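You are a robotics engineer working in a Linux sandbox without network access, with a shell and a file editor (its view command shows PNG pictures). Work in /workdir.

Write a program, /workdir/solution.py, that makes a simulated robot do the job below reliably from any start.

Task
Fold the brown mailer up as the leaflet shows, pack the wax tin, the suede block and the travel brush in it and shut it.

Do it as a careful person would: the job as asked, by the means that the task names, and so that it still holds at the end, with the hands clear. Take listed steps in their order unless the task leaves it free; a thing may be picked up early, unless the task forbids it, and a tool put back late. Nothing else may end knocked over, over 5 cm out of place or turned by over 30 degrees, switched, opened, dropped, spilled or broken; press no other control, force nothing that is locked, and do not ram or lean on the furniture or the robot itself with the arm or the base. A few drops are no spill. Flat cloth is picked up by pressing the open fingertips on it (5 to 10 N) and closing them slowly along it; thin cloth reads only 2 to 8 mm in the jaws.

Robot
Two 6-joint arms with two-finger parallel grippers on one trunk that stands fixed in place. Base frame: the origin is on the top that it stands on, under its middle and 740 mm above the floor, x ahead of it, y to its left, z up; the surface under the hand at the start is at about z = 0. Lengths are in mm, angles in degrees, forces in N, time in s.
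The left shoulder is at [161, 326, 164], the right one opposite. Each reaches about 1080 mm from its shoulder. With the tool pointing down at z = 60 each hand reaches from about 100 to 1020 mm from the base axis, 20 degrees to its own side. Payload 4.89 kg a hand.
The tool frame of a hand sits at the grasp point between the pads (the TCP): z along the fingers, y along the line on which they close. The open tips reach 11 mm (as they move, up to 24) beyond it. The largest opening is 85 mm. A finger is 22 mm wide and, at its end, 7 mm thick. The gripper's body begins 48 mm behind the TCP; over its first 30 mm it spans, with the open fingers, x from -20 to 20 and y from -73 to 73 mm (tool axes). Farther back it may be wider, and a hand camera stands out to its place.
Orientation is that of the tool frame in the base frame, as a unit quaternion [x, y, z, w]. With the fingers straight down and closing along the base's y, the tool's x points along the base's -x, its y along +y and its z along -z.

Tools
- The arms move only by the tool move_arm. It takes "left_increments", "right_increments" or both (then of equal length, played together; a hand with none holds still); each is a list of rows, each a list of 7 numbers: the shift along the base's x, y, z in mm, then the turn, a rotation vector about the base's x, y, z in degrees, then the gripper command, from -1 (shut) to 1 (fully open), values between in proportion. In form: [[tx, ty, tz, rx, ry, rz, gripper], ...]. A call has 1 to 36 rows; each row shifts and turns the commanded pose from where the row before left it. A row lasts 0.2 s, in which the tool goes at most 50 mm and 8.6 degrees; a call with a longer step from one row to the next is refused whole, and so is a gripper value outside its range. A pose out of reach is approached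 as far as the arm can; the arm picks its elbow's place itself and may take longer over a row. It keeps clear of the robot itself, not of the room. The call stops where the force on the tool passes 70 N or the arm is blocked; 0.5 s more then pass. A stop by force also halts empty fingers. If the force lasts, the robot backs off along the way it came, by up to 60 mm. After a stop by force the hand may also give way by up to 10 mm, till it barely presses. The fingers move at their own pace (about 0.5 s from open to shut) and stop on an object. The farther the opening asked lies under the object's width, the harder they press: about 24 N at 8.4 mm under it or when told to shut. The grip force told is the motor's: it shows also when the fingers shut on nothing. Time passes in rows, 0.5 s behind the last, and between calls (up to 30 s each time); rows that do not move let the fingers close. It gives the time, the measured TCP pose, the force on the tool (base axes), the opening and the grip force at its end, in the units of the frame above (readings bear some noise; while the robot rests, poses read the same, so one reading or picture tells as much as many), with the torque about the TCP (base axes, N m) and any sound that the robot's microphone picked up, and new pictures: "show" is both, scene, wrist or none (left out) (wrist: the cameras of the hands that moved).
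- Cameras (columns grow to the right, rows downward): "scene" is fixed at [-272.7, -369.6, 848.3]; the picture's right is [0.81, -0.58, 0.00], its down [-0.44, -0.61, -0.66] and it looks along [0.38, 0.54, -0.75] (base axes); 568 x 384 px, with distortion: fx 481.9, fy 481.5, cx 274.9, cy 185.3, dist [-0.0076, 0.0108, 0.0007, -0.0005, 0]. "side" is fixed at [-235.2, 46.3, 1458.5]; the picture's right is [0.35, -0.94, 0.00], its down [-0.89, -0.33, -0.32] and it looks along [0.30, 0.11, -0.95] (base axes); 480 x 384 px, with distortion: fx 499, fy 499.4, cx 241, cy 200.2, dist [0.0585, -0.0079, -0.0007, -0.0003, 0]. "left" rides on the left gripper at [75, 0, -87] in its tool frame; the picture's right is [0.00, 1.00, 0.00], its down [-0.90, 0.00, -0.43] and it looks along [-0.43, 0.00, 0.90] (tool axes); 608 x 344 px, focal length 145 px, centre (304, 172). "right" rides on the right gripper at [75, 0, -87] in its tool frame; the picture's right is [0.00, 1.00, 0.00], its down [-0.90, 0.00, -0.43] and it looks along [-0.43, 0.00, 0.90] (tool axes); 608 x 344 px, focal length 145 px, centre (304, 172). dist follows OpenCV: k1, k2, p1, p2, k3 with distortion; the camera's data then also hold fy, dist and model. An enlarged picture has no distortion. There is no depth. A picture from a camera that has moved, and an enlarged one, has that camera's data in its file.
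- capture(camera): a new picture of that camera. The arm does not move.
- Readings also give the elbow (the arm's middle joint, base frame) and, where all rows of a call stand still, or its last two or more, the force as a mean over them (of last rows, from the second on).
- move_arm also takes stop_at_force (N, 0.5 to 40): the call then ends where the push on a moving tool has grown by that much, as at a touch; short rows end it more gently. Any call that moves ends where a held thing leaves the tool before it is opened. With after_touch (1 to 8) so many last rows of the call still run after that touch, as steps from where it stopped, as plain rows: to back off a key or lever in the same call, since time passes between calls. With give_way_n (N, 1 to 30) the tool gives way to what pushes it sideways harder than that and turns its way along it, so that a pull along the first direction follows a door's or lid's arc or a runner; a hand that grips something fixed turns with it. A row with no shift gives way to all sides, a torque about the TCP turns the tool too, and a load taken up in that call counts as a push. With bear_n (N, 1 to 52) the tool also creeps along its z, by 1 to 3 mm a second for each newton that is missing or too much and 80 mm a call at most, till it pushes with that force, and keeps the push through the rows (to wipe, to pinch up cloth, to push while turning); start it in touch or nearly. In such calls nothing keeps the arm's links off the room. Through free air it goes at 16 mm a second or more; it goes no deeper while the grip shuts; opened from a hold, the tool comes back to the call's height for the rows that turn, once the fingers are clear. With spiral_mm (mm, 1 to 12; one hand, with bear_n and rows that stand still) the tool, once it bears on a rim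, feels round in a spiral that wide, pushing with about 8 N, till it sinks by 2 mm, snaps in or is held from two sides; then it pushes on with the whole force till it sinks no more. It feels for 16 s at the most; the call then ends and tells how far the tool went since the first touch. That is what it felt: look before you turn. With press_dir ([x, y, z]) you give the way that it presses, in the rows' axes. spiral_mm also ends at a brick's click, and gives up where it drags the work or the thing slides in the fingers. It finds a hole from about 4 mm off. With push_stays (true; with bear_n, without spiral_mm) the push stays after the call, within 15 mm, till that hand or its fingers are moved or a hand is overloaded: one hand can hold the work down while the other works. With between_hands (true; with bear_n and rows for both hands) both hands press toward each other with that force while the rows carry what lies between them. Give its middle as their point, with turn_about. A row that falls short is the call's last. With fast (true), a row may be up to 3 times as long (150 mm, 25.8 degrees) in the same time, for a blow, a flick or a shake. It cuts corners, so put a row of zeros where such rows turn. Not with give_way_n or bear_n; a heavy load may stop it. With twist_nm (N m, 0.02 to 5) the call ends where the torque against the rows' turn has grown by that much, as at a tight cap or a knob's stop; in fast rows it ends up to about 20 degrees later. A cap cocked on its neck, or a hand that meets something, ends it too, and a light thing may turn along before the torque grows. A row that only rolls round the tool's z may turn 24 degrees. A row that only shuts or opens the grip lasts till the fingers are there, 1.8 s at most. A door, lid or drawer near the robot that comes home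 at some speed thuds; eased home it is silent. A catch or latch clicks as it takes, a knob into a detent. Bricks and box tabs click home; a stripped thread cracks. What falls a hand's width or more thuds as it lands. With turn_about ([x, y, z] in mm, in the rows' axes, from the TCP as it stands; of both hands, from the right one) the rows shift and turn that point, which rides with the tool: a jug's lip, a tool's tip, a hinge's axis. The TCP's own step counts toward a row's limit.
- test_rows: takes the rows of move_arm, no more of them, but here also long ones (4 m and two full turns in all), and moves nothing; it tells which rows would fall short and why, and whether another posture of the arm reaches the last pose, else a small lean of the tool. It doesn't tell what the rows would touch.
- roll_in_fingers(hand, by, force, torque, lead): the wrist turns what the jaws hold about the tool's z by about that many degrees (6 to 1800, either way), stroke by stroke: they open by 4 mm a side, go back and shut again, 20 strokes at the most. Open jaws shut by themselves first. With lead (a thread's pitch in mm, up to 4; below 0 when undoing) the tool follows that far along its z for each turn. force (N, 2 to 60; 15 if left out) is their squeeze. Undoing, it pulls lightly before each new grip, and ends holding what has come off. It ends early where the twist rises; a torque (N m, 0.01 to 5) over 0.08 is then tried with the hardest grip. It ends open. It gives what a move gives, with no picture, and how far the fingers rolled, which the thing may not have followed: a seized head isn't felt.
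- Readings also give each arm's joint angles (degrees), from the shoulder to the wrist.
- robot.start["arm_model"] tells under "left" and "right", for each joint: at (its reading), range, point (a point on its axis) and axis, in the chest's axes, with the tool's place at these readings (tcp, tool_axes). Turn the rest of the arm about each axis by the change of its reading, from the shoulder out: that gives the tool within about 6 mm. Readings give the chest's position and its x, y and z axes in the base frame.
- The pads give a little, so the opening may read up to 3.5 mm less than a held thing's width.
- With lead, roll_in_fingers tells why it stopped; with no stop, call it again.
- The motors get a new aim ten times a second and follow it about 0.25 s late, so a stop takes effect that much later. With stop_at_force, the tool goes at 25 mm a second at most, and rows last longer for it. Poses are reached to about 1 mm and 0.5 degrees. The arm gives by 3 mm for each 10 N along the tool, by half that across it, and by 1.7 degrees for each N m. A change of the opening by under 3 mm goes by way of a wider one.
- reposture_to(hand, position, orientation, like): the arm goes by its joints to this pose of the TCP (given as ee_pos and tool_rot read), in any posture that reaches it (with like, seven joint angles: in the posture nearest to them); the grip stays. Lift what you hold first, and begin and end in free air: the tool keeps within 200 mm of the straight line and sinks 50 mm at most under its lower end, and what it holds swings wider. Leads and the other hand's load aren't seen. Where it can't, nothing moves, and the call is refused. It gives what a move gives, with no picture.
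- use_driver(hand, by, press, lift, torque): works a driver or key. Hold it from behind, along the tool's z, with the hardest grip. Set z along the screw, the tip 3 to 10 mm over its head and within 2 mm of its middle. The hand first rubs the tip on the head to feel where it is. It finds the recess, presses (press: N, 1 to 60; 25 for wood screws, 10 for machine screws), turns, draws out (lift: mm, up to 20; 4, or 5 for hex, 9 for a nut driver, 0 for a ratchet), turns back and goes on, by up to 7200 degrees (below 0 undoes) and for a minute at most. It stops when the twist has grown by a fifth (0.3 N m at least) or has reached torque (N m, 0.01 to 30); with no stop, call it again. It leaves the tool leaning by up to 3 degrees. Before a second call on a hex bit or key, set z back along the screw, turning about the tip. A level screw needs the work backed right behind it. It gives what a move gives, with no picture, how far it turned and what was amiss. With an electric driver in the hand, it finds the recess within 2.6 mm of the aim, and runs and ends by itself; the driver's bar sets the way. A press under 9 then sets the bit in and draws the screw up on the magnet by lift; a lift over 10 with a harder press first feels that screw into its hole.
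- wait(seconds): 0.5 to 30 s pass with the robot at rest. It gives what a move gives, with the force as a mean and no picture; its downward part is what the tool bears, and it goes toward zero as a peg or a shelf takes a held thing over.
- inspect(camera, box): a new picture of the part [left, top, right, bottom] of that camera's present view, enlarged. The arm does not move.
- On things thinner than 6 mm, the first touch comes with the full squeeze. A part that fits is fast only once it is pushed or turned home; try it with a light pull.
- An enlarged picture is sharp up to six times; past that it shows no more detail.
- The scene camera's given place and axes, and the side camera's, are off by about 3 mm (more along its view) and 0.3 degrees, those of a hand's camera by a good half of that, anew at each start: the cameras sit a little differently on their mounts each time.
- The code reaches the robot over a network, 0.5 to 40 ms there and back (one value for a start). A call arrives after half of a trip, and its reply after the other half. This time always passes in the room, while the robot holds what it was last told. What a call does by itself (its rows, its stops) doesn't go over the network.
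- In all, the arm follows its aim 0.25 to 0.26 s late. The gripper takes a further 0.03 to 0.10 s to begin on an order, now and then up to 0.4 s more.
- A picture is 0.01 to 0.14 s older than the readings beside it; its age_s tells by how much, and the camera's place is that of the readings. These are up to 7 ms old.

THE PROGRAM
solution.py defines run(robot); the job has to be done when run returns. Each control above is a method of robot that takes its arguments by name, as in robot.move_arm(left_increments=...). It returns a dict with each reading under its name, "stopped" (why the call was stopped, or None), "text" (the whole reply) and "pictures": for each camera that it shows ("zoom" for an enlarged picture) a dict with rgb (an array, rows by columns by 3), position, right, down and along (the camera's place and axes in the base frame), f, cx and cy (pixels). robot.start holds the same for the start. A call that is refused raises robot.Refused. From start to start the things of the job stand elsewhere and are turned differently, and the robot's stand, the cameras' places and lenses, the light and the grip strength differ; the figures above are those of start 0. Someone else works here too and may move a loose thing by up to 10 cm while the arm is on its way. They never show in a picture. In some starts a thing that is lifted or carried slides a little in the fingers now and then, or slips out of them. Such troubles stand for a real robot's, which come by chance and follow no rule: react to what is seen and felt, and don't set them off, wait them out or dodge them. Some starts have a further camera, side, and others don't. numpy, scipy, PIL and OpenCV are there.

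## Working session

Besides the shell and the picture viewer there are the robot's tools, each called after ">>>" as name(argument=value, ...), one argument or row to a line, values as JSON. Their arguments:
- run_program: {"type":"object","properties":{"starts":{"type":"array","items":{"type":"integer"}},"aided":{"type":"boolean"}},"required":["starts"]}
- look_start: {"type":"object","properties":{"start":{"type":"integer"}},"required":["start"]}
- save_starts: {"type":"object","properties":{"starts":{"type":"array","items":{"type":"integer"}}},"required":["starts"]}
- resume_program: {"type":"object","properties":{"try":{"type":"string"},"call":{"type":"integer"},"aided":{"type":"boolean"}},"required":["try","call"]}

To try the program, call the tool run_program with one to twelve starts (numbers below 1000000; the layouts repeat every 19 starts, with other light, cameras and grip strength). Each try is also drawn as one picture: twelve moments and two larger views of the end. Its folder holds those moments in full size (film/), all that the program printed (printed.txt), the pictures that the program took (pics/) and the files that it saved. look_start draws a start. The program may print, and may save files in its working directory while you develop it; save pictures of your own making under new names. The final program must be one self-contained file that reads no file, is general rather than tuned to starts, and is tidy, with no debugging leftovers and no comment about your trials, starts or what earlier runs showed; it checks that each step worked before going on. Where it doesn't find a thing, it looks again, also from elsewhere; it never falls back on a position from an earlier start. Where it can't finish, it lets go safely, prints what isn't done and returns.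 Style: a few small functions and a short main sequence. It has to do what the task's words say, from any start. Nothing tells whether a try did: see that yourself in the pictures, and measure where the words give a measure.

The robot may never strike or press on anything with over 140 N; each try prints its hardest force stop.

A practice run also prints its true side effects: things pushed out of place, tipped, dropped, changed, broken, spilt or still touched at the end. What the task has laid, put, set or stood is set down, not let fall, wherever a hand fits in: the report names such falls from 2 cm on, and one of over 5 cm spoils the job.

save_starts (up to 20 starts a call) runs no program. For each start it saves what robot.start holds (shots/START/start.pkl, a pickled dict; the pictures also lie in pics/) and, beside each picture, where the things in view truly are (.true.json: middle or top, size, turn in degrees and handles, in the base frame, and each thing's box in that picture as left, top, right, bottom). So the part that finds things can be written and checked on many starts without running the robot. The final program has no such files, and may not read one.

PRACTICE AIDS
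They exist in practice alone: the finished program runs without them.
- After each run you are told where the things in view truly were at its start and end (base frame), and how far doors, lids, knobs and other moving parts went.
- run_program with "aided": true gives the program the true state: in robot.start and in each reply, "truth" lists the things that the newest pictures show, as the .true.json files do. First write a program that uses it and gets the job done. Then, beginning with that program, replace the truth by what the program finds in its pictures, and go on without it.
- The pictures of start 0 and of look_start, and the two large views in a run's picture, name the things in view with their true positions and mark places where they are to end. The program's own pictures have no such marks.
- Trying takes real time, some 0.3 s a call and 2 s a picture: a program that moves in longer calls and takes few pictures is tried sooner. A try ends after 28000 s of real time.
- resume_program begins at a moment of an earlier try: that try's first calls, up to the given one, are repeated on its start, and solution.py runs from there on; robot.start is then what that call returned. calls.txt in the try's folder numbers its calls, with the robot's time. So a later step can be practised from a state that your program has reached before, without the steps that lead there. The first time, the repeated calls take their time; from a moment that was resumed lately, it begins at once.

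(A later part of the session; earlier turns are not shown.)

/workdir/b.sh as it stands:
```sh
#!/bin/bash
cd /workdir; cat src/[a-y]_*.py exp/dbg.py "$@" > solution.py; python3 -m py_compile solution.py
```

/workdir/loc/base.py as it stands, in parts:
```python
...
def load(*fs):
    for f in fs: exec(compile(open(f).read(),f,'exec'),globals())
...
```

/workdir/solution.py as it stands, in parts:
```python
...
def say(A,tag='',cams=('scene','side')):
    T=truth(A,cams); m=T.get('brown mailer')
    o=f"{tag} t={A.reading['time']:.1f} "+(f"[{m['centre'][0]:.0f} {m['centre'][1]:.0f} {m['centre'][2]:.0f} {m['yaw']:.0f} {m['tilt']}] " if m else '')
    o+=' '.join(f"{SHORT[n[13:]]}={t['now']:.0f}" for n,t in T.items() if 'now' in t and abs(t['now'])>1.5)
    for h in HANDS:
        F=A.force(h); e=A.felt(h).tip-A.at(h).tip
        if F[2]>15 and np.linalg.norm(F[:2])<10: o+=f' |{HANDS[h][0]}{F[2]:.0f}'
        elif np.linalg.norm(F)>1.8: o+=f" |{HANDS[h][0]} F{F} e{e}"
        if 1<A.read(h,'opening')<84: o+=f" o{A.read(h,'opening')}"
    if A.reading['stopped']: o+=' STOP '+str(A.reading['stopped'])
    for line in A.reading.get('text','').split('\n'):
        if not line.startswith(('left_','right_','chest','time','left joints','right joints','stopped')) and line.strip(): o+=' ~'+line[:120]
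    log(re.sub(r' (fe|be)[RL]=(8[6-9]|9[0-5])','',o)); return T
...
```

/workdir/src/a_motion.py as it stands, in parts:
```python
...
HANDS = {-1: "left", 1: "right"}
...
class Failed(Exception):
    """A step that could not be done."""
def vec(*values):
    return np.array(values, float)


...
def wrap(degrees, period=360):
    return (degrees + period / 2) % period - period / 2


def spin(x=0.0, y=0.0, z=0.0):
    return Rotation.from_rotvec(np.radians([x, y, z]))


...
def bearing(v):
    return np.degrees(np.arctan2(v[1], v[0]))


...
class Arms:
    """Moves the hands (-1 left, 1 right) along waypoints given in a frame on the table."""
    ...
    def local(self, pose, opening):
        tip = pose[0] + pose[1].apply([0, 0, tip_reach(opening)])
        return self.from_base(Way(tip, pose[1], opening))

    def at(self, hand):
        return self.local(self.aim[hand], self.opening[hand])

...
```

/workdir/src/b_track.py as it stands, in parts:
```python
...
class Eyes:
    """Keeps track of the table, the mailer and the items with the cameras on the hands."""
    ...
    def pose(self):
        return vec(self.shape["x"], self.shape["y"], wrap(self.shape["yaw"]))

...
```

```bash
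cd /workdir && cat src/c_fold.py
```

```text
HINGE_X, HINGE_Y, WALL, LID, RIM_X = 83.3, 48.7, 61.7, 94.9, 83.5
FINGER = 11.0

# A flap that is lifted off the table: its crease's name, a point on that crease, the way to its edge and how far that is.
Flap = namedtuple("Flap", "crease hinge out length")
TUCK_FLAP = Flap("tuck", vec(30, HINGE_Y + WALL + LID), vec(0, 1), 56.2)
FRONT_FLAP = Flap("front", vec(-30, -HINGE_Y), vec(0, -1), 61.3)


def outward(hand):
    return 90 - 90 * hand


def lowest(turn):
    """How far a corner of the shut fingertips lies under their middle."""
    return -min(turn.apply([[x, y, 0] for x in (-FINGER, FINGER) for y in (-7, 7)])[:, 2])


def press(arms, hand, xy, turn, newtons=32.0):
    """Pins the card under the shut fingertips."""
    level = CARD + lowest(turn)
    arms.go(hand, Way(vec(*xy, level + 4), turn, 0))
    arms.trust_reading(hand)
    arms.go(hand, Way(vec(*xy, level - 1), turn, pace=2.5), Way(vec(*xy, level - newtons / 3), pace=5))
    bear(arms, hand, newtons)


def bear(arms, hand, newtons):
    """Brings a pressing hand to that force."""
    for _ in range(3):
        missing = newtons - arms.force(hand)[2]
        if abs(missing) < 5:
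            return
        arms.go(hand, above(arms.at(hand), -missing / 3, pace=4))


def swing(flap, radius, angles, back, up, pace):
    """Fingertip waypoints round a crease that lies on the table."""
    return [Way(vec(*(flap.hinge + flap.out * (radius * unit(a)[0] + back)), up + radius * unit(a)[1]), pace=pace) for a in angles]


def beside(flap, height, turn=None, pace=45):
    return Way(vec(*(flap.hinge + flap.out * (flap.length + FINGER + 5)), height), turn, 0, pace)


def catch_edge(arms, hand, flap, turn, deeper):
    """Pushes the fingers' side against a flat flap's edge, and swings it up."""
    level, hold, out = lowest(turn), arms.force(-hand)[2], vec(*flap.out, 0)
    # Friction digs the tips in when they slide away from the shoulder, and lifts them the other way.
    away, across = vec(*arms.stretch_way(hand), 0), vec(out[1], -out[0], 0)
    low = level - 1.2 - 2 * out @ away - deeper
    start = beside(flap, low).tip + across * np.sign(across @ away) * np.clip(4 - 12 * out @ away, 0, 10)
    arms.go(hand, Way(vec(*start[:2], level + 4), turn, pace=25))
    arms.trust_reading(hand)
    arms.go(hand, Way(start, turn, pace=2))
    arms.go(hand, Way(beside(flap, low).tip - (9 + deeper) * out, pace=3))
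    edge = (arms.felt(hand).tip[:2] - flap.hinge) @ flap.out - flap.length
    bear(arms, -hand, hold)
    arms.go(hand, *swing(flap, flap.length - 4, (0, 3, 7, 12), edge, low + 0.6, 4), *pause(0.4),
            *swing(flap, flap.length - 3.5, range(18, 61, 7), edge, level - 0.8, 8))


def lift_flap(arms, eyes, hand, flap, turn):
    """While the other hand pins the card, creases a flap until its edge stays off the table."""
    depths = [0, 0.6, 0, 1.2, 1.8]
    arms.go(hand, beside(flap, 0.75 * flap.length, turn))
    while eyes.follow({flap.crease: max(24, eyes.shape[flap.crease])})[flap.crease] < 12:
        if not depths:
            raise Failed(f"the {flap.crease} flap would not lift")
        catch_edge(arms, hand, flap, turn, depths.pop(0))
        arms.go(hand, beside(flap, 0.75 * flap.length, turn))


def get_under(flap):
    """Waypoints that take the fingertips under a creased flap and begin to raise it."""
    return [beside(flap, 3, pace=25), *swing(flap, flap.length, range(18, 44, 5), FINGER - 2.5, 3 - flap.length * unit(18)[1], 8)]


def pinch(flap, angle, **rest):
    """The grip on a flap that stands at that angle."""
    tip = vec(*(flap.hinge + flap.out * 28 * unit(angle)[0]), CARD / 2 + 28 * unit(angle)[1])
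    return Way(tip, spin(z=bearing(flap.out) - 90) * down(0, 0, 90 - angle), **rest)


def on_flap(flap, out, z, turn=None, pace=45):
    return Way(vec(*(flap.hinge + out * flap.out), z), turn, pace=pace)


def plan_grab(arms, flap, obstacles):
    """The right hand's turn for lifting a flap, and a pose for the left one that pins the card behind it."""
    turns = [down(bearing(flap.out) - swivel) for swivel in (0, 12)]
    turn = roomiest(turns, lambda turn: room(1, arms.to_base(beside(flap, 3, turn)), obstacles), 15)
    right = [part for way in (beside(flap, 60, turn), on_flap(flap, 6, 25, turn), pinch(flap, 58)) for part in arm_shape(1, arms.to_base(way))[:3]]
    leans = sorted(((x, y) for x in range(-24, 25, 12) for y in range(-24, 25, 12)), key=np.linalg.norm)
    pins = (Way(on_flap(flap, -behind, 3).tip + (aside, 0, 0), down(camera, *lean), 0)
            for lean in leans for behind in (70, 86) for aside in (-10, 25) for camera in range(0, 360, 45))
    obstacles = np.vstack([obstacles, *right])
    return turn, roomiest(pins, lambda way: room(-1, arms.to_base(way), obstacles), 20)


def grab_flap(arms, eyes, flap):
    """The left hand pins the blank while the right one bends a flap up and pinches it."""
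    planned, (turn, pin), grip = eyes.pose(), plan_grab(arms, flap, eyes.obstacles()), pinch(flap, 58, opening=34)
    stand_by(arms, 1)
    arms.go(-1, *route(arms, -1, above(pin, 45), 100))
    arms.go(1, *route(arms, 1, beside(flap, 60, turn), 90))
    eyes.follow()
    if np.abs(wrap(eyes.pose() - planned)).max() > 15:
        raise Failed("the blank has been moved")
    press(arms, -1, pin.tip[:2], pin.turn)
    lift_flap(arms, eyes, 1, flap, turn)
    arms.go(1, *get_under(flap), on_flap(flap, 6, 25, pace=10), *pause(0.4), on_flap(flap, 57, 35, pace=25), on_flap(flap, 65, 70), along(grip, -42))
    arms.trust_reading(1)
    arms.go(1, grip._replace(pace=15), Way(None, opening=0), *pause(0.4))
    if not 1 < arms.read(1, "opening") < 5:
        raise Failed(f"the {flap.crease} flap is not in the jaws")
    arms.go(-1, above(pin, 40))
    stand_by(arms, -1)


def chain(wall, lid, hand_angle, slack):
    """The pinch on the tuck flap that gives the back wall and the lid's crease these angles."""
    y, z = vec(HINGE_Y, 0) + WALL * unit(wall) + (LID + slack) * unit(wall + lid)
    return above(pinch(TUCK_FLAP._replace(hinge=vec(TUCK_FLAP.hinge[0], y)), hand_angle, pace=22), z)


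def fold_back_wall(arms, eyes):
    """Leads the pinched tuck flap so that the back wall is creased well past square and the lid stays leaning back."""
    def ways(*corners):
        return [chain(*angles) for a, b in zip(corners, corners[1:]) for angles in np.linspace(a, b, 5)[1:]]

    turn = down(-90, -17, -15)
    arms.go(-1, *route(arms, -1, Way(vec(0, -24, 50), turn, 0), 200))
    eyes.follow()
    press(arms, -1, (0, -24), turn, 38)
    arms.go(1, *ways((0, 0, 58, 0), (25, 0, 65, 4), (60, 0, 85, 5), (100, 0, 115, 5.5)), *pause(0.4))
    arms.go(1, *ways((100, 0, 115, 5), (60, 0, 78, 3), (20, 0, 56, 2)), *pause(0.4))
    arms.go(1, *ways((20, 0, 56, 2), (55, -50, 58, 0), (110, -70, 75, 0), (153, -80, 90, 0)), *pause(0.4))
    arms.go(1, *pause(7), *ways((153, -80, 90, 0), (90, -40, 90, 0)))
    arms.go(1, Way(None, opening=40), along(arms.at(1), -45, opening=40))
    arms.go(-1, Way(vec(0, -24, 20)))


def fold_front_wall(arms, eyes):
    flap, pushed = (FRONT_FLAP._replace(hinge=vec(x, -HINGE_Y)) for x in (54, 66))
    press(arms, -1, (-30, 28), down(-90, -18, -3), 38)
    arms.go(1, Way(vec(120, 0, 190), None, 0), Way(vec(60, -110, 90), down(-90)))
    lift_flap(arms, eyes, 1, flap, down(-90))
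    arms.go(1, *get_under(flap), *swing(pushed, 45, (*range(45, 151, 15), 155), FINGER, CARD, 12), *pause(7),
            *swing(pushed, 45, (120, 90, 70), 16, 5, 25), Way(vec(66, -95, 90)))
    arms.go(-1, Way(vec(-45, 15, 85)))


def hold_floor(arms, hand):
    """Pins the floor on that hand's side, from above the walls, unless it does so already."""
    if arms.force(hand)[2] < 15 or np.linalg.norm(arms.at(hand).tip[:2] - (42 * hand, 0)) > 12:
        turn = down(outward(hand), 14 * hand)
        rise(arms, 85, *HANDS)
        arms.go(hand, Way(vec(60 * hand, 0, 85), turn, 0))
        press(arms, hand, (42 * hand, 0), turn, 25)


def fold_ear(arms, eyes, hand, end):
    """Sweeps a front (-1) or back (1) ear nearly flat onto its wall, so that it springs back to square."""
    def way(out, into, z, lean_out, lean_y, swivel=0, pace=14):
        turn = down(-90 + hand * swivel, hand * lean_out, lean_y)
        return Way(vec(hand * (HINGE_X + out), end * (HINGE_Y - into), z), turn, 0, pace)

    if end > 0:
        start = [way(66, 10, 85, 6, 0, 90, 45), way(66, -34, 14, 14, 8, 90, 30), way(33, -33, 12, 32, 10, 90, 25)]
        sweep = [way(30, 14, 12, 26, 10, 90), way(16, 29, 33, 16, 0, 45)]
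    else:
        start = [way(66, -10, 85, 0, -6, 0, 45), way(64, -36, 12, 0, -6, 0, 30), way(32, -34, 10, 0, -10, 0, 25)]
        sweep = [way(29, 11, 10, 9, -11, 20), way(15, 29, 33, 12, 4)]
    sweep += [way(-8, 32, 33, 10, 2 - 8 * end), way(-19, 26, 27, 5, -16 * end)]
    hold_floor(arms, -hand)
    arms.go(hand, *start)
    arms.trust_reading(hand)
    arms.go(hand, *sweep, way(-26, 21, 12, 4, -16 * end, 0, 8), way(-27, 16, 12, 4, -16 * end, 0, 4), *pause(2.4),
            *sweep[:1:-1], way(16, 30, 33, 12, 4), way(30, 36, 85, 8, 0, 0, 45))


def right_walls(arms, eyes):
    """Nudges both long walls upright again, or their ears would stand too high for the side walls."""
    front = lambda y, z, pace=45: Way(vec(58, y, z), down(-90), 0, pace)
    back = lambda y, z, pace=45: Way(vec(30, y, z), down(0, 8, 8), 0, pace)
    hold_floor(arms, -1)
    arms.go(1, front(-20, 85), front(-88, 85), front(-88, 42), front(-58, 42, 10), *pause(1), front(-80, 42), front(-80, 90))
    arms.go(1, Way(vec(110, -30, 140)), Way(vec(120, 100, 200), down(0, 8, 8)), back(215, 200), back(215, 105), back(165, 112, 20),
            back(105, 145, 15), *pause(2.4), back(190, 125, 25), back(195, 215), Way(vec(130, 100, 215)), Way(vec(150, 22, 130)))


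def side_angles(hand):
    return {f"{HANDS[hand]} {part}": angle for part, angle in (("wall", 90), ("rim", 85), ("inner", 94))}


def lift_side(arms, eyes, hand):
    """Creases the inner wall up off the table, while the other hand pins the outer one."""
    turn, over = down(outward(hand), 0, 12), down(outward(-hand), -14 * hand, -4)
    rise(arms, 85, *HANDS)
    arms.move({hand: [Way(vec(230 * hand, 22, 85), turn, 0)], -hand: [*pause(0.6), Way(vec(122 * hand, -8, 85), over, 0)]})
    press(arms, -hand, (122 * hand, -8), over)
    lift_flap(arms, eyes, hand, Flap(f"{HANDS[hand]} inner", vec(150 * hand, 22), vec(hand, 0), 63.3), turn)


def push_till_click(arms, hand, way, depths):
    for depth in depths:
        arms.go(hand, above(way, -depth, pace=3))
        if arms.heard("click") or arms.force(hand)[2] > 54:
            break
    return arms.heard("click")


def roll_side(arms, hand):
    """Raises a side wall, rolls its inner wall over and down, and presses it with the palm. Tells whether the tabs clicked."""
    def fork(x, z, lean, opening, y, tilt=12, pace=15):
        middle = vec(x, z) + opening / 2 * unit(-lean)
        return Way(vec(hand * middle[0], y, middle[1]), down(-90, hand * lean, tilt), opening, pace)

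    path = ((212, 8, 12, 0, 28), (175, 38, 18, 0, 20), (135, 66, 26, 0, 10), (100, 84, 34, 50, 0, 14), (72, 84, 40, 50, 0, 14),
            (50, 76, 40, 50, 0, 14), (46, 63, 25, 46, 0), (53, 38, 10, 35, 10, 0), (60, 30, 2, 30, 22, -22), (81, 24, 0, 4.5, 29, -39))
    arms.go(hand, fork(232, 85, 12, 0, 28, pace=45))
    hold_floor(arms, -hand)
    arms.go(hand, fork(232, 45, 12, 0, 28, pace=45), fork(228, 6, 12, 0, 28, pace=25))
    arms.go(hand, *(fork(*p) for p in path))
    astride = fork(81, 11, 0, 4.5, 29, -39, 5)
    arms.go(hand, astride)
    clicked = arms.heard("click") or push_till_click(arms, hand, astride, (5, 8, 10.5, 13, 15.5, 18))
    arms.go(hand, fork(81, 18, 0, 4.5, 29, -39), fork(74, 27, 0, 20, 29, -36), fork(74, 85, 0, 20, 0, 0, 45), Way(vec(130 * hand, 0, 130)))
    return clicked


def press_tabs(arms, hand):
    """Presses on the inner wall's top edge with the shut fingertips."""
    rise(arms, 85, -hand)
    arms.go(-hand, Way(vec(-150 * hand, 0, 130)))
    for y in (0, -20, 20):
        touch = Way(vec(hand * (RIM_X - 3), y, WALL + 2), down(-90, -10 * hand), 0)
        arms.go(hand, above(touch, 25), above(touch, 6, pace=10))
        clicked = push_till_click(arms, hand, touch, np.arange(3, 22, 3))
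        arms.go(hand, above(touch, 25, pace=10))
        if clicked:
            return
    raise Failed("a side wall's tabs did not click home")


def fold_side(arms, eyes, hand):
    wall, _, inner = side_angles(hand)
    if eyes.shape[wall] < 15 and eyes.shape[inner] < 15:
        lift_side(arms, eyes, hand)
    if not roll_side(arms, hand) and eyes.follow(side_angles(hand))[wall] > 80:
        press_tabs(arms, hand)
```

```bash
cd /workdir && cat src/d_pack.py src/e_close.py src/f_main.py
```

```text
Grasp = namedtuple("Grasp", "hand way width lean")


def grasp_way(pose, width, lean):
    """The hand as it holds a thing that lies on the table, its jaws closing along the pose's yaw."""
    return Way(vec(*pose[:2], 1.5 + FINGER * abs(unit(lean)[1])), spin(z=pose[2]) * down(-90, 0, lean), width - 10)


def grasps(item, pose, lean, crosswise):
    hand, round_one = (1 if pose[1] < 0 else -1), item.size[0] == item.size[1]
    return [Grasp(hand, grasp_way(pose + (0, 0, twist), item.size[across], lean), item.size[across], lean)
            for across in crosswise for twist in range(90 * across, 360, 30 if round_one else 180)]


def opened(way, opening):
    """The same pose of the hand with its jaws opened, which draws the fingertips back."""
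    return along(way, tip_reach(opening) - tip_reach(way.opening), opening=opening)


def grasp_room(grasp, obstacles):
    jaws, fingers = grasp.way.turn.apply([[0, grasp.width / 2 + 16, 0], [0, 0, 40]])
    tips = balls(*((grasp.way.tip + side * jaws, grasp.way.tip + side * jaws - fingers, 8) for side in (-1, 1)))
    return min(room(grasp.hand, grasp.way, obstacles), gap(tips, obstacles) + 15)


def holds(arms, grasp):
    return abs(arms.read(grasp.hand, "opening") - grasp.width + 1.5) < 5


def pick(arms, eyes, name, grasp):
    """Looks at an item from just above, and lifts it if it lies about where it was seen. Tells whether it is in the jaws."""
    hand, expected, wide = grasp.hand, eyes.items[name], min(85, grasp.width + 26)
    stand_by(arms, -hand)
    arms.go(hand, *route(arms, hand, arms.from_base(above(opened(grasp.way, 85), 50)), 190))
    if not eyes.relocate(name, hand, expected):
        return False
    shift, turn = eyes.items[name][:2] - expected[:2], wrap(eyes.items[name][2] - expected[2], 180)
    if np.linalg.norm(shift) > 18 or abs(turn) > 18:
        return False
    way = arms.from_base(grasp.way._replace(tip=grasp.way.tip + (*shift, 0), turn=spin(z=turn) * grasp.way.turn))
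    arms.go(hand, above(opened(way, wide), 28))
    arms.trust_reading(hand)
    arms.go(hand, opened(way, wide)._replace(pace=10), *pause(0.4), Way(None, opening=way.opening), *pause(0.6), above(way, 50, pace=20))
    return holds(arms, grasp)


def set_down(arms, eyes, name, grasp, goal):
    """Carries the held item over a place, sees how it sits in the jaws, lowers it until it touches and lets go."""
    hand, ground = grasp.hand, goal.tip[2] - grasp.way.tip[2]
    arms.go(hand, *route(arms, hand, above(goal, 80), 190))
    if not holds(arms, grasp):
        eyes.search(name)
        return
    pictures, tip = [eyes.picture(h) for h in (hand, -hand)], arms.to_base(arms.felt(hand)).tip
    eyes.follow(pictures=pictures)
    held = eyes.close_look(name, pictures[0], tip, 25, ground + 80)
    aim = goal if held is None else goal._replace(tip=goal.tip - arms.axes.inv().apply([*(held - tip)[:2], 0]))
    arms.trust_reading(hand)
    arms.go(hand, above(aim, 78), above(aim, 22, pace=20))
    arms.go(hand, above(aim, -7, pace=4), stop_at_force=4)
    arms.go(hand, Way(None, opening=grasp.width + 7), *pause(0.4), above(opened(aim, grasp.width + 7), 75, pace=25))
    eyes.relocate(name, hand, arms.to_base(goal).tip)


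def handle(arms, eyes, name, plan):
    """Moves an item for as long as plan(eyes, name) gives a grasp and a place for it."""
    for _ in range(10):
        move = plan(eyes, name)
        if move is None:
            return
        try:
            if pick(arms, eyes, name, move[0]):
                set_down(arms, eyes, name, move[0], arms.from_base(move[1]))
        except Failed:
            let_go(arms)
    raise Failed(f"the {name} could not be moved")


def best_grasp(item, pose, lean, crosswise, obstacles):
    """The room at the roomiest grasp with that lean, and that grasp."""
    return max(((min(grasp_room(g, obstacles), 45), g) for g in grasps(item, pose, lean, crosswise)), key=lambda pair: pair[0])


def free_spots(eyes, name, hand, taken):
    """Places for an item on that hand's side and outside the taken part of the table, the handiest first."""
    table = eyes.table
    free = (table.clearance(taken) > ITEMS[name].size[0] / 2 + 8) & (table.clearance(~table.bare) > 42) & eyes.apart(name, table, 100)
    spots = [xy for xy in table.xy[::4, ::4][free[::4, ::4]] if 100 < xy[0] < 480 and hand * xy[1] < 0]
    return sorted(spots, key=lambda xy: np.linalg.norm(xy - (300, -230 * hand)) + 2 * max(0, 305 - np.linalg.norm(xy - pan_axis(hand))))[:40]


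def setting_aside(eyes, name, taken):
    """A grasp of an item and a free place for it; if possible one from which it can go straight into the box."""
    def room_of(move):
        grasp, way = move
        space, yaw = grasp_room(grasp._replace(way=way), obstacles), bearing(way.turn.apply([0, 1, 0])) + 90 * (grasp.width != item.size[0])
        return space if space < 12 else min(space, max(12, best_grasp(item, vec(*way.tip[:2], yaw), item.lean, [item.across], obstacles)[0]))

    item, obstacles = ITEMS[name], eyes.obstacles(name)
    picks = [best_grasp(item, eyes.items[name], lean, {item.across, True}, obstacles) for lean in (0, -20, 20, -32, 32, -42, 42)]
    picks = [grasp for space, grasp in picks if space >= min(15, max(pair[0] for pair in picks))]
    moves = [(grasp, grasp_way((*xy, twist), grasp.width, grasp.lean))
             for xy in free_spots(eyes, name, picks[0].hand, taken) for grasp in picks[:3] for twist in range(0, 360, 45)]
    if not moves:
        raise Failed(f"there is no free place for the {name}")
    return roomiest(moves, room_of, 20)


def footprint(table, shapes, margin):
    """The part of the table that the mailer covers in these shapes, with room for the hands round it."""
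    hulls = [cv2.convexHull(np.float32(np.vstack(folded(shape, CORNERS))[:, :2]))[:, 0] for shape in shapes]
    return table.clearance(table.marked(hulls)) <= margin


def clear_away(arms, eyes, taken):
    """Sets aside the items that lie on a part of the table."""
    def plan(eyes, name):
        if (taken & (eyes.table.distance(eyes.items[name]) < ITEMS[name].size[0] / 2 - 5)).any():
            return setting_aside(eyes, name, taken)

    for name in ITEMS:
        handle(arms, eyes, name, plan)


def in_box(eyes, name):
    return (np.abs(spin(z=-eyes.pose()[2]).apply(eyes.items[name] - eyes.pose())[:2]) < (75, 42)).all()


def packing(eyes, name):
    """The next move toward the box: straight in, or first to a place where the hand can take the item upright."""
    item, (x, y, yaw) = ITEMS[name], eyes.pose()
    if in_box(eyes, name):
        return None
    space, grasp = best_grasp(item, eyes.items[name], item.lean, [item.across], eyes.obstacles(name))
    if space < 10:
        return setting_aside(eyes, name, footprint(eyes.table, [eyes.shape], 30))
    return grasp, above(grasp_way((*placed(np.array([item.place]), x, y, yaw)[0], yaw), grasp.width, item.lean), CARD)


def pack(arms, eyes):
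    rise(arms, 130, *HANDS)
    for name in ITEMS:
        handle(arms, eyes, name, packing)
    for hand in sorted(HANDS, key=lambda h: arms.at(h).tip[2]):
        arms.go(hand, *route(arms, hand, Way(vec(140 * hand, -20, 160), down(-90), 0), 200))
    eyes.follow()


def grip_side(arms, hand):
    """Takes the double side wall between the jaws, which also squares the box to the hand."""
    turn = down(-90, 0, -15)
    arms.go(hand, Way(vec(hand * 130, -30, 130), down(-90), 36), Way(vec(hand * RIM_X, -30, 100), turn))
    arms.trust_reading(hand)
    arms.go(hand, Way(vec(hand * RIM_X, -14, 40), turn, pace=20), Way(None, opening=0), *pause(0.4))


def fold_wing(arms, eyes, hand):
    """Pushes a lid wing forward from behind, sweeps it over, and pinches it flat on the lid."""
    def way(x, y, z, opening, swivel, pace=14, lean=36, tilt=14):
        turn = spin(x=-tilt) * spin(z=hand * swivel) * down(outward(hand), hand * lean)
        return Way(vec(hand * x, y, z) + turn.apply([0, -hand * opening / 2, 0]), turn, opening, pace)

    arms.go(hand, way(165, 30, 150, 0, 0, 45, 20, 0))
    grip_side(arms, -hand)
    arms.go(hand, way(165, 50, 135, 0, 0, 45, 20, 0), way(165, 128, 100, 0, 0, 45, 25, 0), way(118, 126, 96, 0, 0, 30, 36, 5), *pause(0.4))
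    arms.go(hand, way(118, 90, 104, 10, 0), way(114, 44, 112, 50, 20), *pause(0.4), way(90, 36, 114, 70, 35), *pause(0.4),
            way(56, 42, 112, 60, 35), *pause(0.4))
    arms.go(hand, way(54, 54, 110, 30, 15, 6, 42), way(56, 60, 108, 2, 0, 4, 42), *pause(1))
    arms.go(hand, way(56, 42, 112, 60, 20, 8), way(95, 36, 125, 70, 20), way(150, 30, 160, 50, 0, 40, 20, 0))
    arms.go(-hand, Way(None, opening=30), along(arms.at(-hand), -60, opening=30))


def lid_point(rise, tuck, distance):
    """Side view of a point past the tuck's crease, with the lid open by rise."""
    return vec(HINGE_Y + 4, WALL + 1) + LID * unit(180 - rise) + distance * unit(180 - rise + tuck)


def swing_lid(arms, eyes):
    """The left hand pushes the lid over the box; the right one holds the side wall until the wing comes."""
    def way(rise, pace=16):
        return Way(vec(0, *lid_point(rise, 46, 22) + 9 * unit(120 - rise)), down(-90), 0, pace)

    grip_side(arms, 1)
    arms.go(-1, Way(vec(-60, 60, 235), down(-90), 0), Way(vec(0, 150, 215)), way(146, 30), *pause(0.4), *(way(rise) for rise in (130, 115, 100, 88)))
    arms.go(1, Way(None, opening=30), Way(vec(RIM_X, -40, 85)), Way(vec(170, -20, 110)))
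    arms.go(-1, *(way(rise) for rise in (75, 60, 45, 30, 14)), *pause(1.4), way(30), way(50), way(65), Way(vec(-60, -60, 215)))


def back_up(arms):
    """Stands the right fingers behind the top of the back wall."""
    turn = down(0, 16, 38)
    arms.go(1, Way(vec(arms.at(1).tip[0], 100, 110), turn, 0), Way(vec(0, 100, 75)), Way(vec(0, 75, 48)))
    arms.trust_reading(1)
    arms.go(1, Way(vec(-4, HINGE_Y + 9, 48), turn, pace=5))


def finger_edge(y, z, lean, pace=10, higher=39):
    """The waypoint that brings the back of the shut fingers to y and z, so far above their tips: by default at their step."""
    turn = down(-90, 0, lean)
    return Way(vec(0, y, z) + turn.apply([FINGER, 0, higher]), turn, 0, pace)


def crease_tuck(arms, eyes):
    """Catches the tuck flap's edge in the step above the fingertips, and bends it well past square."""
    if arms.at(1).tip[2] > 60:
        back_up(arms)
        eyes.follow()
    arms.go(-1, finger_edge(-100, 225, 5, 45), finger_edge(-100, 168, 5, 30), *pause(0.4), finger_edge(-56, 168, 5), finger_edge(-53, 150, 5),
            *pause(0.4), finger_edge(-46, 118, 5), finger_edge(-31, 106, 0), *pause(3.4))
    arms.go(-1, finger_edge(-60, 112, 0), finger_edge(-95, 125, 0, 16), finger_edge(-95, 215, 0, 45))


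def tuck_in(arms):
    """Drags the tuck flap back by its face and down behind the front wall, through the thumb notch."""
    face = lambda rise, tuck, lean, pace=10: finger_edge(*lid_point(rise, tuck, 33), lean, pace, 0)
    arms.go(-1, finger_edge(-95, 215, 0, 45), face(80, 58, -8, 30))
    arms.trust_reading(-1)
    arms.go(-1, face(60, 64, -8), face(50, 72, -8), face(46, 84, -8), *pause(0.4), face(46, 100, -8), face(44, 114, -2), *pause(0.4),
            face(34, 114, 4), face(25, 108, 8), finger_edge(-33, 103, 12, 6), finger_edge(-35, 102, 18, 3))


def shut_lid(arms, eyes):
    """The left hand leads the tuck flap in; the right one takes the lid over from it and presses it home."""
    top = lambda y, z, pace: Way(vec(25, y, z), down(0, 16, 38), 0, pace)
    if arms.at(1).tip[2] > 60:
        back_up(arms)
    tuck_in(arms)
    arms.go(1, Way(arms.at(1).tip + [0, 5, 0], pace=2), top(64, 85, 15), top(12, 104, 20), top(10, 90, 6), top(10, 84, 3))
    arms.go(-1, finger_edge(-50, 106, 18, 6), finger_edge(-85, 125, 0, 20))
    arms.go(1, top(4, 76, 4), top(-10, 68, 4), *pause(8), top(-10, 76, 2), top(20, 110, 30))


def square_up(arms, eyes):
    """Nudges the front wall upright against the shut lid."""
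    front = lambda y, z, pace: Way(vec(-12, y, z), down(-90), 0, pace)
    back_up(arms)
    arms.go(-1, front(-85, 85, 45), front(-85, 44, 25), front(-60, 44, 5), *pause(4), front(-80, 44, 10), front(-80, 150, 45))
    arms.go(1, Way(vec(0, 80, 60), pace=10), Way(vec(60, 100, 150)))


def work_spot(table):
    """Where both arms reach all round the blank, as far as the table's edge and what stands on it allow."""
    spots = [vec(min(240, table.edge - 42) - 8 * k, -10 - 6 * k, -90) for k in range(8)]
    return roomiest(spots, lambda spot: table.clearance(table.tall)[table.marked(folded({**flat(*spot), "tuck": 58}, CORNERS)) > 0].min(), 5)


def between(*poses):
    """Poses on the way through these."""
    return [a + part * vec(*(b - a)[:2], wrap(b[2] - a[2])) for a, b in zip(poses, poses[1:]) for part in np.linspace(0, 1, 7)]


def drags(eyes):
    """The flaps by which the blank is dragged to the work spot, each with the poses on the way; a raised front wall goes round the mast."""
    here, work = eyes.pose(), work_spot(eyes.table)
    if -170 < here[2] < -10:
        return [(TUCK_FLAP, between(here, vec(work[0], 70, here[2]) if eyes.shape["front"] > 10 else here, work))]
    turned = vec(min(eyes.table.edge - 143, 180), 100, -150)
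    return [(FRONT_FLAP, between(here, vec(205, -55, 135), turned)), (TUCK_FLAP, between(turned, vec(work[0], 70, -150), work))]


def drag(arms, eyes, flap, poses):
    """Drags the blank along by a flap; tells whether it arrived."""
    angle = 58 if flap is TUCK_FLAP else 90
    grip = pinch(flap, angle)
    eyes.shape[flap.crease] = angle
    arms.go(1, grip._replace(pace=6), *(arms.from_base(Way(vec(*placed(grip.tip[None], *p)[0], grip.tip[2]), spin(z=p[2]) * grip.turn, pace=20)) for p in poses))
    eyes.shape.update(zip(("x", "y", "yaw"), poses[-1]))
    eyes.follow()
    return np.abs(wrap(eyes.pose() - poses[-1])).max() < 10 and arms.read(1, "opening") > 1


def fetch_blank(arms, eyes):
    """Clears the way and drags the blank to the work spot, where the right hand keeps hold of the tuck flap."""
    for _ in range(6):
        ways = drags(eyes)
        clear_away(arms, eyes, footprint(eyes.table, [flat(*pose) for _, poses in ways for pose in poses], 35))
        flap, poses = ways[0]
        try:
            grab_flap(arms, eyes, flap)
            if drag(arms, eyes, flap, poses[1:]) and flap is TUCK_FLAP:
                return
        except Failed:
            pass
        let_go(arms)
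        eyes.follow({flap.crease: 48})
    raise Failed("the blank could not be brought to the work spot")


def fold(arms, eyes, angles, tolerance, step, *where, tries=3):
    """Repeats a step until the first of the creases is seen within the tolerance of its angle."""
    crease = next(iter(angles))
    for _ in range(tries):
        try:
            step(arms, eyes, *where)
        except Failed:
            let_go(arms)
        if abs(eyes.follow(angles)[crease] - angles[crease]) < tolerance:
            return
    raise Failed(f"the {crease} crease stands at {eyes.seen[crease]:.0f} instead of {angles[crease]} degrees")


def fold_tray(arms, eyes):
    fold(arms, eyes, {"back": 81, "lid": -40, "tuck": 42, "left back ear": -13, "right back ear": -13}, 18, fold_back_wall, tries=1)
    fold(arms, eyes, {"front": 88, "left front ear": -15, "right front ear": -15}, 15, fold_front_wall)
    for hand, end, wall, leaning in ((1, -1, "front", 78), (1, 1, "back", 70), (-1, 1, "back", 68), (-1, -1, "front", 77)):
        fold(arms, eyes, {f"{HANDS[hand]} {wall} ear": 90, wall: leaning}, 30, fold_ear, hand, end)
    fold(arms, eyes, {"back": 82, "front": 89, "lid": -38, "tuck": 44}, 8, right_walls)
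    for hand in (1, -1):
        fold(arms, eyes, side_angles(hand), 10, fold_side, hand)


def close_box(arms, eyes):
    for hand in (1, -1):
        fold(arms, eyes, {f"{HANDS[hand]} wing": 92, "lid": -9, "back": 85, "tuck": 38}, 25, fold_wing, hand)
    fold(arms, eyes, {"lid": 37, "tuck": 45, "back": 88}, 14, swing_lid)
    fold(arms, eyes, {"tuck": 59}, 9, crease_tuck)
    fold(arms, eyes, {"lid": 90, "tuck": 90, "back": 90}, 8, shut_lid, tries=4)
    fold(arms, eyes, {"lid": 90}, 8, square_up, tries=1)


def run(robot):
    arms = Arms(robot)
    eyes = Eyes(arms)
    try:
        eyes.survey()
        fetch_blank(arms, eyes)
        fold_tray(arms, eyes)
        pack(arms, eyes)
        close_box(arms, eyes)
        print("The mailer is folded, packed and shut.")
    except (Failed, robot.Refused) as trouble:
        print("Not finished:", trouble)
        let_go(arms)
```

```bash
cd /workdir && cat vis/common.py && cat vis/dry.py && ls runs | tail -5 && ls runs/032*/ | head -30 && ls runs/032*/pics | head -8
```

```text
import os; os.environ["OPENBLAS_NUM_THREADS"]="1"
import pickle,glob,sys,cv2,json,time,numpy as np
np.set_printoptions(precision=1,suppress=True,linewidth=200)
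for f in sorted(glob.glob('/workdir/src/[a-x]_*.py')): exec(compile(open(f).read(),f,'exec'),globals())
LAY=json.load(open('/workdir/loc/layouts.json'))
def kp(run,k): return pickle.load(open(glob.glob(f'/workdir/runs/{run}/k{k:02d}_*.pk')[0],'rb'))
def proj(p,X):
    d=(np.asarray(X,float)-p['position'])@np.array([p['right'],p['down'],p['along']]).T
    return d[...,:2]/d[...,2:]*p['f']+[p['cx'],p['cy']]
def say(*a,**k): pass
log=look=say
NM={'front wall':'front','back wall':'back','lid':'lid','tuck flap':'tuck'}
for s in('left','right'): NM.update({f'{s} front ear':f'{s} front ear',f'{s} back ear':f'{s} back ear',f'{s} lid wing':f'{s} wing',f'{s} outer wall':f'{s} wall',f'{s} wall top':f'{s} rim',f'{s} inner wall':f'{s} inner'})
def true_shape(T,last):
    s=dict(last); P={NM[n[13:]]:t for n,t in T.items() if 'now' in t}
    for n,t in P.items(): s[n]=t['now']
    ys=[];cs=[]
    for n,t in P.items():
        if n in('front','back','lid','tuck') or n.endswith(('wall','rim','inner')): ys.append((bearing(t['axis'])-bearing(PANELS[n][2])-s['yaw']+180)%360-180+s['yaw'])
    if ys: s['yaw']=np.mean(ys)
    for n,t in P.items():
        if PANELS[n][0]=='floor': cs.append(np.array(t['pivot'][:2])-spin(z=s['yaw']).apply([*PANELS[n][1],0])[:2])
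    if 'brown mailer' in T: cs.append(T['brown mailer']['centre'][:2])
    if cs: s['x'],s['y']=np.mean(cs,0)
    return s
def draw(p,shape,col=(255,255,0)):
    im=p['rgb'].copy(); m=silhouette(p,folded(shape,CORNERS)); im[cv2.morphologyEx(m,cv2.MORPH_GRADIENT,np.ones((2,2),np.uint8))>0]=col; return im
def tile(ims,n=3,f='/workdir/v.png'):
    ims=list(ims)
    while len(ims)%n: ims.append(ims[0]*0)
    cv2.imwrite(f,np.vstack([np.hstack(ims[i:i+n]) for i in range(0,len(ims),n)])[...,::-1])
def pics_of(d): return [tinted({**d['pics'][c],'hand':h}) for h,c in HANDS.items() if c in d['pics']]
CAMD={(h,i):(2 if i<3 else .2) for h in HANDS for i in range(6)}
def true_mount(run,ks=range(0,15)):
    s=flat(240,-10,-90); data=[]
    for i,f in enumerate(sorted(glob.glob(f'/workdir/runs/{run}/k*.pk'))):
        d=pickle.load(open(f,'rb')); s=true_shape(d['truth'],s)
        if i in ks and d['tag']!='item': data.append((s,pics_of(d)))
    m=dict.fromkeys(CAMD,0.)
    for near in(4,2,1.5,1):
        E=[];J=[]
        for s,ps in data:
            pts=np.vstack(folded(s,EDGES)); sh=[{**s,**m},*({**s,**m,k:m[k]+.1} for k in m)]
            for p in ps: e,j=edge_errors(p,sh,[pts]*13,10); E.append(e); J.append(j*10)
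        e=np.concatenate(E); J=np.vstack(J); w=J.T/(1+(e/near)**2)**2/16; sp=vec(*CAMD.values())
        st=np.linalg.solve(w@J+np.diag(sp**-2),w@e-vec(*m.values())/sp**2); m={k:m[k]+x for k,x in zip(m,st)}
    return m
# kinematic dry run with perfect sight: clearances along every row
from common import *
import common,inspect,collections
NO=balls(((2000,0,0),(2000,0,10),1))
class Fake:
    Refused=KeyError
    def __init__(s,k):
        s.L=LAY[str(k)]; st=pickle.load(open(f'/workdir/shots/{k}/start.pkl','rb')); s.start=st; s.P={h:[np.array(st[n+'_ee_pos']),Rotation.from_quat(st[n+'_tool_rot']),85.] for h,n in HANDS.items()}
        s.worst={}; s.why={}; s.t=0; s.held={-1:0,1:0}; s.leaf=NO; s.calls=0
        if s.L['leaf'] or s.L['box'][2]<0:
            l=s.L['leaf'] or {2:(455,335,-79),13:(465,385,-86),17:(470,350,-90)}[k]; s.l=l
            s.leaf=np.array([(*placed(np.array([[u,-96+z*.45]]),*l)[0],z,4) for u in range(-210,211,30) for z in range(5,266,26)])
        else: s.l=None
    def move_arm(s,**kw):
        fs=[f.function for f in inspect.stack(0)]; fn=next(f for f in fs[1:] if f not in('move','go','press','bear','rise','push_till_click','stand_by','<dictcomp>'))+('.sb' if 'stand_by' in fs else ''); s.calls+=1
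        n=len(next(v for k,v in kw.items() if 'incr' in k)); assert n<=36
        for i in range(n):
            for h,nm in HANDS.items():
                if nm+'_increments' in kw:
                    r=np.array(kw[nm+'_increments'][i]); assert np.linalg.norm(r[:3])<=50 and np.linalg.norm(r[3:6])<=8.6; p=s.P[h]; s.P[h]=[p[0]+r[:3],spin(*r[3:6])*p[1],(r[6]+1)*42.5]
            s.t+=.2
            if fn.split('.')[0] in CHECK:
                W={h:Way(p[0]+p[1].apply([0,0,tip_reach(p[2])]),p[1]) for h,p in s.P.items()}; S={h:arm_shape(h,w) for h,w in W.items()}; B={h:np.vstack(S[h][:3]) for h in S}
                v={'arms':gap(B[1],B[-1])}
                for h,nm in HANDS.items():
                    if nm+'_increments' in kw: v.update({nm[0]+'joint':2*S[h][3],nm[0]+'self':gap(S[h][0],S[h][2])-45,nm[0]+'mast':gap(B[h],MAST),nm[0]+'leaf':gap(S[h][2],s.leaf)})
                for k,x in v.items():
                    if x<s.worst.get((fn,k),99): s.worst[fn,k]=x; s.why[fn,k]=f"({'+'.join(a[0] for a in kw if 'incr' in a)} c{s.calls} {i}/{n} L{W[-1].tip.round().astype(int)} R{W[1].tip.round().astype(int)})" if k=='arms' else ''
        s.t+=.5; r={'stopped':None,'text':'click','time':s.t}
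        for h,nm in HANDS.items():
            p=s.P[h]; tipz=(p[0]+p[1].apply([0,0,tip_reach(p[2])]))[2]
            o=p[2]+8.5 if fn in('pick','set_down') and p[2]>5 else 2. if fn in('grab_flap','drag','grab_flap.sb') and p[2]<1 else p[2]
            r.update({nm+'_ee_pos':p[0],nm+'_tool_rot':p[1].as_quat(),nm+'_opening':o,nm+'_ft_force':[0,0,max(0,3*(3-tipz))]})
        return r
CHECK='overview pick set_down grab_flap drag fold_back_wall pack let_go lift_flap'.split() if len(sys.argv)<3 else sys.argv[2].split(',')
class Perfect(Eyes):
    def __init__(s,arms): s.arms=arms; s.items={}
    def picture(s,h): return None
    def survey(s):
        R=s.arms.robot; s.overview(VIEWS[0]); s.shape=flat(*R.L['box']); s.follow(); s.items={n:vec(*R.L[k]) for n,k in zip(ITEMS,('tin','block','brush'))}; s.items['wax tin'][2]=0
        k=R.k; edge={11:320,14:320,15:320,16:275}.get(k,675); T=s.table=Table.__new__(Table); Area.__init__(T,(-200,-800),(760,800),5); T.edge=edge
        T.top=(T.xy[...,0]<edge)&(T.xy[...,1]<{8:550,11:600,16:555}.get(k,690))&(T.xy[...,1]>-700); T.tall=T.marked([placed(oblong(420,193),*R.l)] if R.l else [])>0; T.bare=T.top&~T.tall&(T.distance(pan_axis(1))>70)&(T.distance(pan_axis(-1))>70)
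        rim=T.xy[T.tall&(T.clearance(~T.tall)<40)][::60]; s.arms.standing=T.standing=[(*xy, z, 15) for xy in rim for z in (20, 75, 130, 185, 240)]
    def follow(s,angles=(),pictures=None):
        if inspect.stack(0)[1].function=='lift_flap':
            s.flip=not getattr(s,'flip',False)
            if s.flip and s.shape[next(iter(angles))]<12: return s.shape
            s.flip=False
        s.shape.update(angles); s.seen=s.shape; s.arms.set_frame(*s.pose()); return s.shape
    def close_look(s,name,p,near,reach,base=0):
        if base>0: return None
        if inspect.stack(0)[2].function=='pick': s.g=inspect.stack(0)[2].frame.f_locals['grasp']; return s.items[name]
        yaw=s.items[name][2]+bearing(s.arms.measured(s.g.hand)[1].apply([0,1,0]))-bearing(s.g.way.turn.apply([0,1,0]))
        s.out.append(f"{name.split()[1]}{s.g.lean}/{grasp_room(s.g,s.obstacles(name)):.0f}"+('' if np.linalg.norm(near[:2]-s.pose()[:2])<60 else f">{near[0]:.0f},{near[1]:.0f}")); return vec(*near[:2],0 if name=='wax tin' else yaw)
def one(k):
    R=Fake(k); R.k=k; Perfect.out=[]; common.Eyes=Perfect; t=time.time(); common.print=lambda *a:Perfect.out.append('' if 'folded' in a[0] else str(a)); run(R)
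    return f"{k} t{R.t:.0f} c{time.time()-t:.0f} "+' '.join(Perfect.out)+' ! '+' '.join(f'{f}:{w}={v:.0f}{R.why[f,w]}' for (f,w),v in R.worst.items() if v<3)
if __name__=='__main__':
    from multiprocessing import Pool
    for o in Pool(2).imap(one,range(19) if sys.argv[1]=='all' else map(int,sys.argv[1].split(','))): print(o)
031_start35
032_start25
032_start26
032_start36
032_start37
runs/032_start25/:
calls.txt
film
film.png
k01_dragged.pk
k02_press.pk
k03_back.pk
k04_hold.pk
k05_pre.pk
k06_pre.pk
k07_hold.pk
k08_pre.pk
k09_pre.pk
k10_hold.pk
k11_ears.pk
k12_pre.pk
k13_hold.pk
k14_pre.pk
k15_hold.pk
k16_TRAY.pk
k17_item.pk
k18_item.pk
k19_item.pk
k20_PACKED.pk
k21_s.pk
k22_WINGS.pk
k23_l.pk
k24_b.pk
k25_h.pk
k26_in.pk
runs/032_start25/pics:
000_left.json
000_left.png
000_right.json
000_right.png
000_scene.json
000_scene.png
000_side.json
```

```bash
cd /workdir && cp exp/dbg.py src_old/dbg_old.py.txt && cat > exp/dbg.py <<'EOF'


# ---- practice logging only ----
import pickle, sys, time as _time, traceback
np.set_printoptions(precision=1, suppress=True, linewidth=200)
NM={'front wall':'front','back wall':'back','lid':'lid','tuck flap':'tuck'}
for _s in('left','right'): NM.update({f'{_s} front ear':f'{_s} front ear',f'{_s} back ear':f'{_s} back ear',f'{_s} lid wing':f'{_s} wing',f'{_s} outer wall':f'{_s} wall',f'{_s} wall top':f'{_s} rim',f'{_s} inner wall':f'{_s} inner'})
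def short(k): return k if ' ' not in k else k[0].upper()+''.join(w[0] for w in k.split()[1:])+('g' if 'wing' in k else '')
class D: T={}; n=0; t=0.; rec=[]; calls=0; fresh={}; arms=None; eyes=None
def log(*a):
    with open('log.txt','a') as f: print(f'{D.t:.0f}',*a,file=f)
def keep(**k):
    with open('rec.pk','ab') as f: pickle.dump(k,f)
def things(r):
    t=r.get('truth') or []
    if isinstance(t,dict): t=t.get('things',t)
    return {x['name']:x for x in t}
def caller(skip=('move','go','<dictcomp>','<listcomp>','<genexpr>','<lambda>','move_arm','rise','picture','capture')):
    f=sys._getframe(2); out=[]
    while f and len(out)<2:
        if f.f_code.co_name not in skip and not f.f_code.co_name.startswith('_'): out.append(f'{f.f_code.co_name}:{f.f_lineno}' if not out else f.f_code.co_name)
        f=f.f_back
    return '<'.join(out)
def true_shape(T,last):
    s=dict(last); P={NM[n[13:]]:t for n,t in T.items() if 'now' in t and n[13:] in NM}
    for n,t in P.items(): s[n]=t['now']
    ys=[];cs=[]
    for n,t in P.items():
        if n in('front','back','lid','tuck') or n.endswith(('wall','rim','inner')): ys.append((bearing(t['axis'])-bearing(PANELS[n][2])-s['yaw']+180)%360-180+s['yaw'])
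    if ys: s['yaw']=np.mean(ys)
    for n,t in P.items():
        if PANELS[n][0]=='floor': cs.append(np.array(t['pivot'][:2])-spin(z=s['yaw']).apply([*PANELS[n][1],0])[:2])
    if 'brown mailer' in T: cs.append(T['brown mailer']['centre'][:2])
    if cs: s['x'],s['y']=np.mean(cs,0)
    return s,P,bool(cs)
class Proxy:
    def __init__(s,r): s.r=r; s.start=r.start; s.Refused=r.Refused
    def capture(s,camera):
        r=s.r.capture(camera=camera); D.n+=1; D.calls+=1; D.t=r.get('time',D.t); p=r['pictures'][camera]; p['n']=D.n; p['cam']=camera; p['truth']=things(r); return r
    def move_arm(s,**kw):
        r=s.r.move_arm(**kw); D.t=r['time']; D.calls+=1; A=D.arms; o=f'  c{D.calls} {caller()}'
        for h,nm in HANDS.items():
            F=A.axes.inv().apply(r[nm+'_ft_force']); op=r[nm+'_opening']; mv=nm+'_increments' in kw
            if mv:
                tip=A.local((np.array(r[nm+'_ee_pos']),Rotation.from_quat(r[nm+'_tool_rot'])),np.clip(op,0,85)).tip; e=tip-A.at(h).tip
                o+=f' {nm[0].upper()}{tip.round().astype(int)}'+(f' e{e}' if np.linalg.norm(e)>3 else '')
            if np.linalg.norm(F)>2.5: o+=f' {nm[0]}F{F.round().astype(int)}'
            if mv and 1<op<84: o+=f' o{op:.1f}'
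        if r['stopped']: o+=' STOP '+str(r['stopped'])[:170]
        for line in r['text'].split('\n'):
            if not line.startswith(('left_','right_','chest','time','left joints','right joints','stopped','stops so far','head pan')) and line.strip(): o+=' ~'+line[:120]
        log(re.sub(r'\[ +','[',re.sub(r'(?<=\S)  +',' ',o))); return r
def _patch():
    ai,ei,fo,cl,se,fi,fa,si=Arms.__init__,Eyes.__init__,Eyes.follow,Eyes.close_look,Eyes.search,fitted,Failed.__init__,spot_item
    pic=Eyes.picture
    def _ai(s,r): D.arms=s; ai(s,r)
    def _ei(s,a): D.eyes=s; ei(s,a); log('mount',s.mount)
    def _pic(s,h): p=pic(s,h); D.rec=(D.rec+[p])[-8:]; return p
    def slim(ps): return [{k:v for k,v in p.items() if k in('n','cam','truth','position','right','down','along','f','cx','cy')} for p in ps]
    def merged(ps):
        T={}
        for p in ps: T.update(p.get('truth',{}))
        return T
    def _fi(g,d,ps): r=fi(g,d,ps); D.fit.append(f'{(np.abs(r[1])<2.5).sum()}/{len(r[1])}'); return r
    def _fo(s,angles=(),pictures=None):
        before=dict(s.shape); D.fit=[]; t=_time.process_time(); r=fo(s,angles,pictures); t=_time.process_time()-t; ps=pictures or D.rec[-2:]; T=merged(ps); ts,P,has=true_shape(T,r)
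        o=f"SEE {caller()} p{ps[0]['n']} [{r['x']:.0f} {r['y']:.0f} {r['yaw']:.0f}] {'>'.join(D.fit)} {t:.1f}s"
        if has: o+=f" err{vec(*spin(z=-r['yaw']).apply([r['x']-ts['x'],r['y']-ts['y'],0])[:2],r['yaw']-ts['yaw'])}"
        for k in CREASES:
            if k in dict(angles) or (k in P and max(abs(r[k]-ts[k]),abs(s.shape[k]-ts[k]))>8): o+=f" {short(k)}={r[k]:.0f}"+(f"({ts[k]:.0f})" if k in P else '')
        log(o); keep(kind='follow',who=caller(),before=before,angles=dict(angles),pics=slim(ps),seen=dict(r),t=D.t); return r
    def _si(*a,**k): r=si(*a,**k); D.sc.append(r[0]); return r
    def off(name,pose,T):
        if name not in T or pose is None: return ''
        t=T[name]; c=t.get('centre') or t.get('top'); return f" err{vec(*(pose[:2]-c[:2]),0 if name=='wax tin' else wrap(pose[2]-t['yaw'],180))} z{c[2]:.0f}"+(f" tilt{t['tilt']}" if t.get('tilt',0)>3 else '')
    def _cl(s,name,p,near,reach,base=0.):
        D.sc=[]; r=cl(s,name,p,near,reach,base); log(f"LOOK {caller()} p{p['n']} {name} {r} sc{np.round(D.sc,2).tolist()}{off(name,r,p['truth'])}")
        keep(kind='close',name=name,pics=slim([p]),near=near,reach=reach,base=base,got=r,items=dict(s.items),t=D.t); return r
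    def _se(s,name,pictures=None):
        D.sc=[]
        try: se(s,name,pictures)
        finally: log(f"SEARCH {caller()} p{D.n} {name} {s.items.get(name)} sc{np.round(D.sc,2).tolist()}{off(name,s.items.get(name),merged(pictures or D.rec[-4:]))}")
    def _fa(s,*a): fa(s,*a); log('FAILED',caller(),*a)
    D.sc=[]; D.fit=[]
    Arms.__init__,Eyes.__init__,Eyes.follow,Eyes.close_look,Eyes.search,Eyes.picture,Failed.__init__=_ai,_ei,_fo,_cl,_se,_pic,_fa
    globals().update(fitted=_fi,spot_item=_si)
_patch()
_run=run
def run(robot):
    try: _run(Proxy(robot))
    except Exception: log('CRASH',traceback.format_exc()); print('CRASH',traceback.format_exc()[-300:])
    log('END cpu',round(_time.process_time()))
EOF
cat > lg.sh <<'EOF'
#!/bin/bash
# lg.sh RUN [grep pattern]
cat /workdir/runs/$1*/log.txt | grep -E "${2:-^[0-9]+ [A-Z]|STOP|~}" | cut -c1-${3:-200}
EOF
./b.sh && cat runs/032_start37/pics/003*.json | head -c 600; ls runs/032_start37/pics | sed -n '9,16p'; python3 - <<'EOF'
import pickle,glob
d=pickle.load(open(glob.glob('/workdir/runs/032_start37/k17*')[0],'rb'))
for n in ('wax tin','suede block','travel brush','brown mailer'): print(d['truth'].get(n))
EOF
```

```text
018_scene.json
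018_scene.png
019_side.json
019_side.png
021_scene.json
021_scene.png
022_side.json
022_side.png
{'name': 'wax tin', 'centre': [233.0, -29.0, 11.0], 'size': [52.0, 52.0, 17.0], 'yaw': -29.0, 'tilt': 0, 'foot_top_z': [2.0, 19.0]}
{'name': 'suede block', 'centre': [220.0, 367.0, 8.0], 'size': [58.0, 27.0, 16.0], 'yaw': -56.0, 'tilt': 0, 'foot_top_z': [0.0, 16.0]}
{'name': 'travel brush', 'centre': [358.0, -200.0, 11.0], 'size': [80.0, 28.0, 22.0], 'yaw': -61.0, 'tilt': 0, 'foot_top_z': [0.0, 22.0]}
{'name': 'brown mailer', 'centre': [244.0, -11.0, 1.0], 'size': [171.0, 97.0, 2.0], 'yaw': -89.0, 'tilt': 0, 'foot_top_z': [0.0, 2.0]}cat: 'runs/032_start37/pics/003*.json': No such file or directory
```

```bash
cd /workdir && sed -i "s/p\['n'\]=D.n;/p['n']=D.n=D.calls;/" exp/dbg.py && ./b.sh
```

```text
(no output)
```

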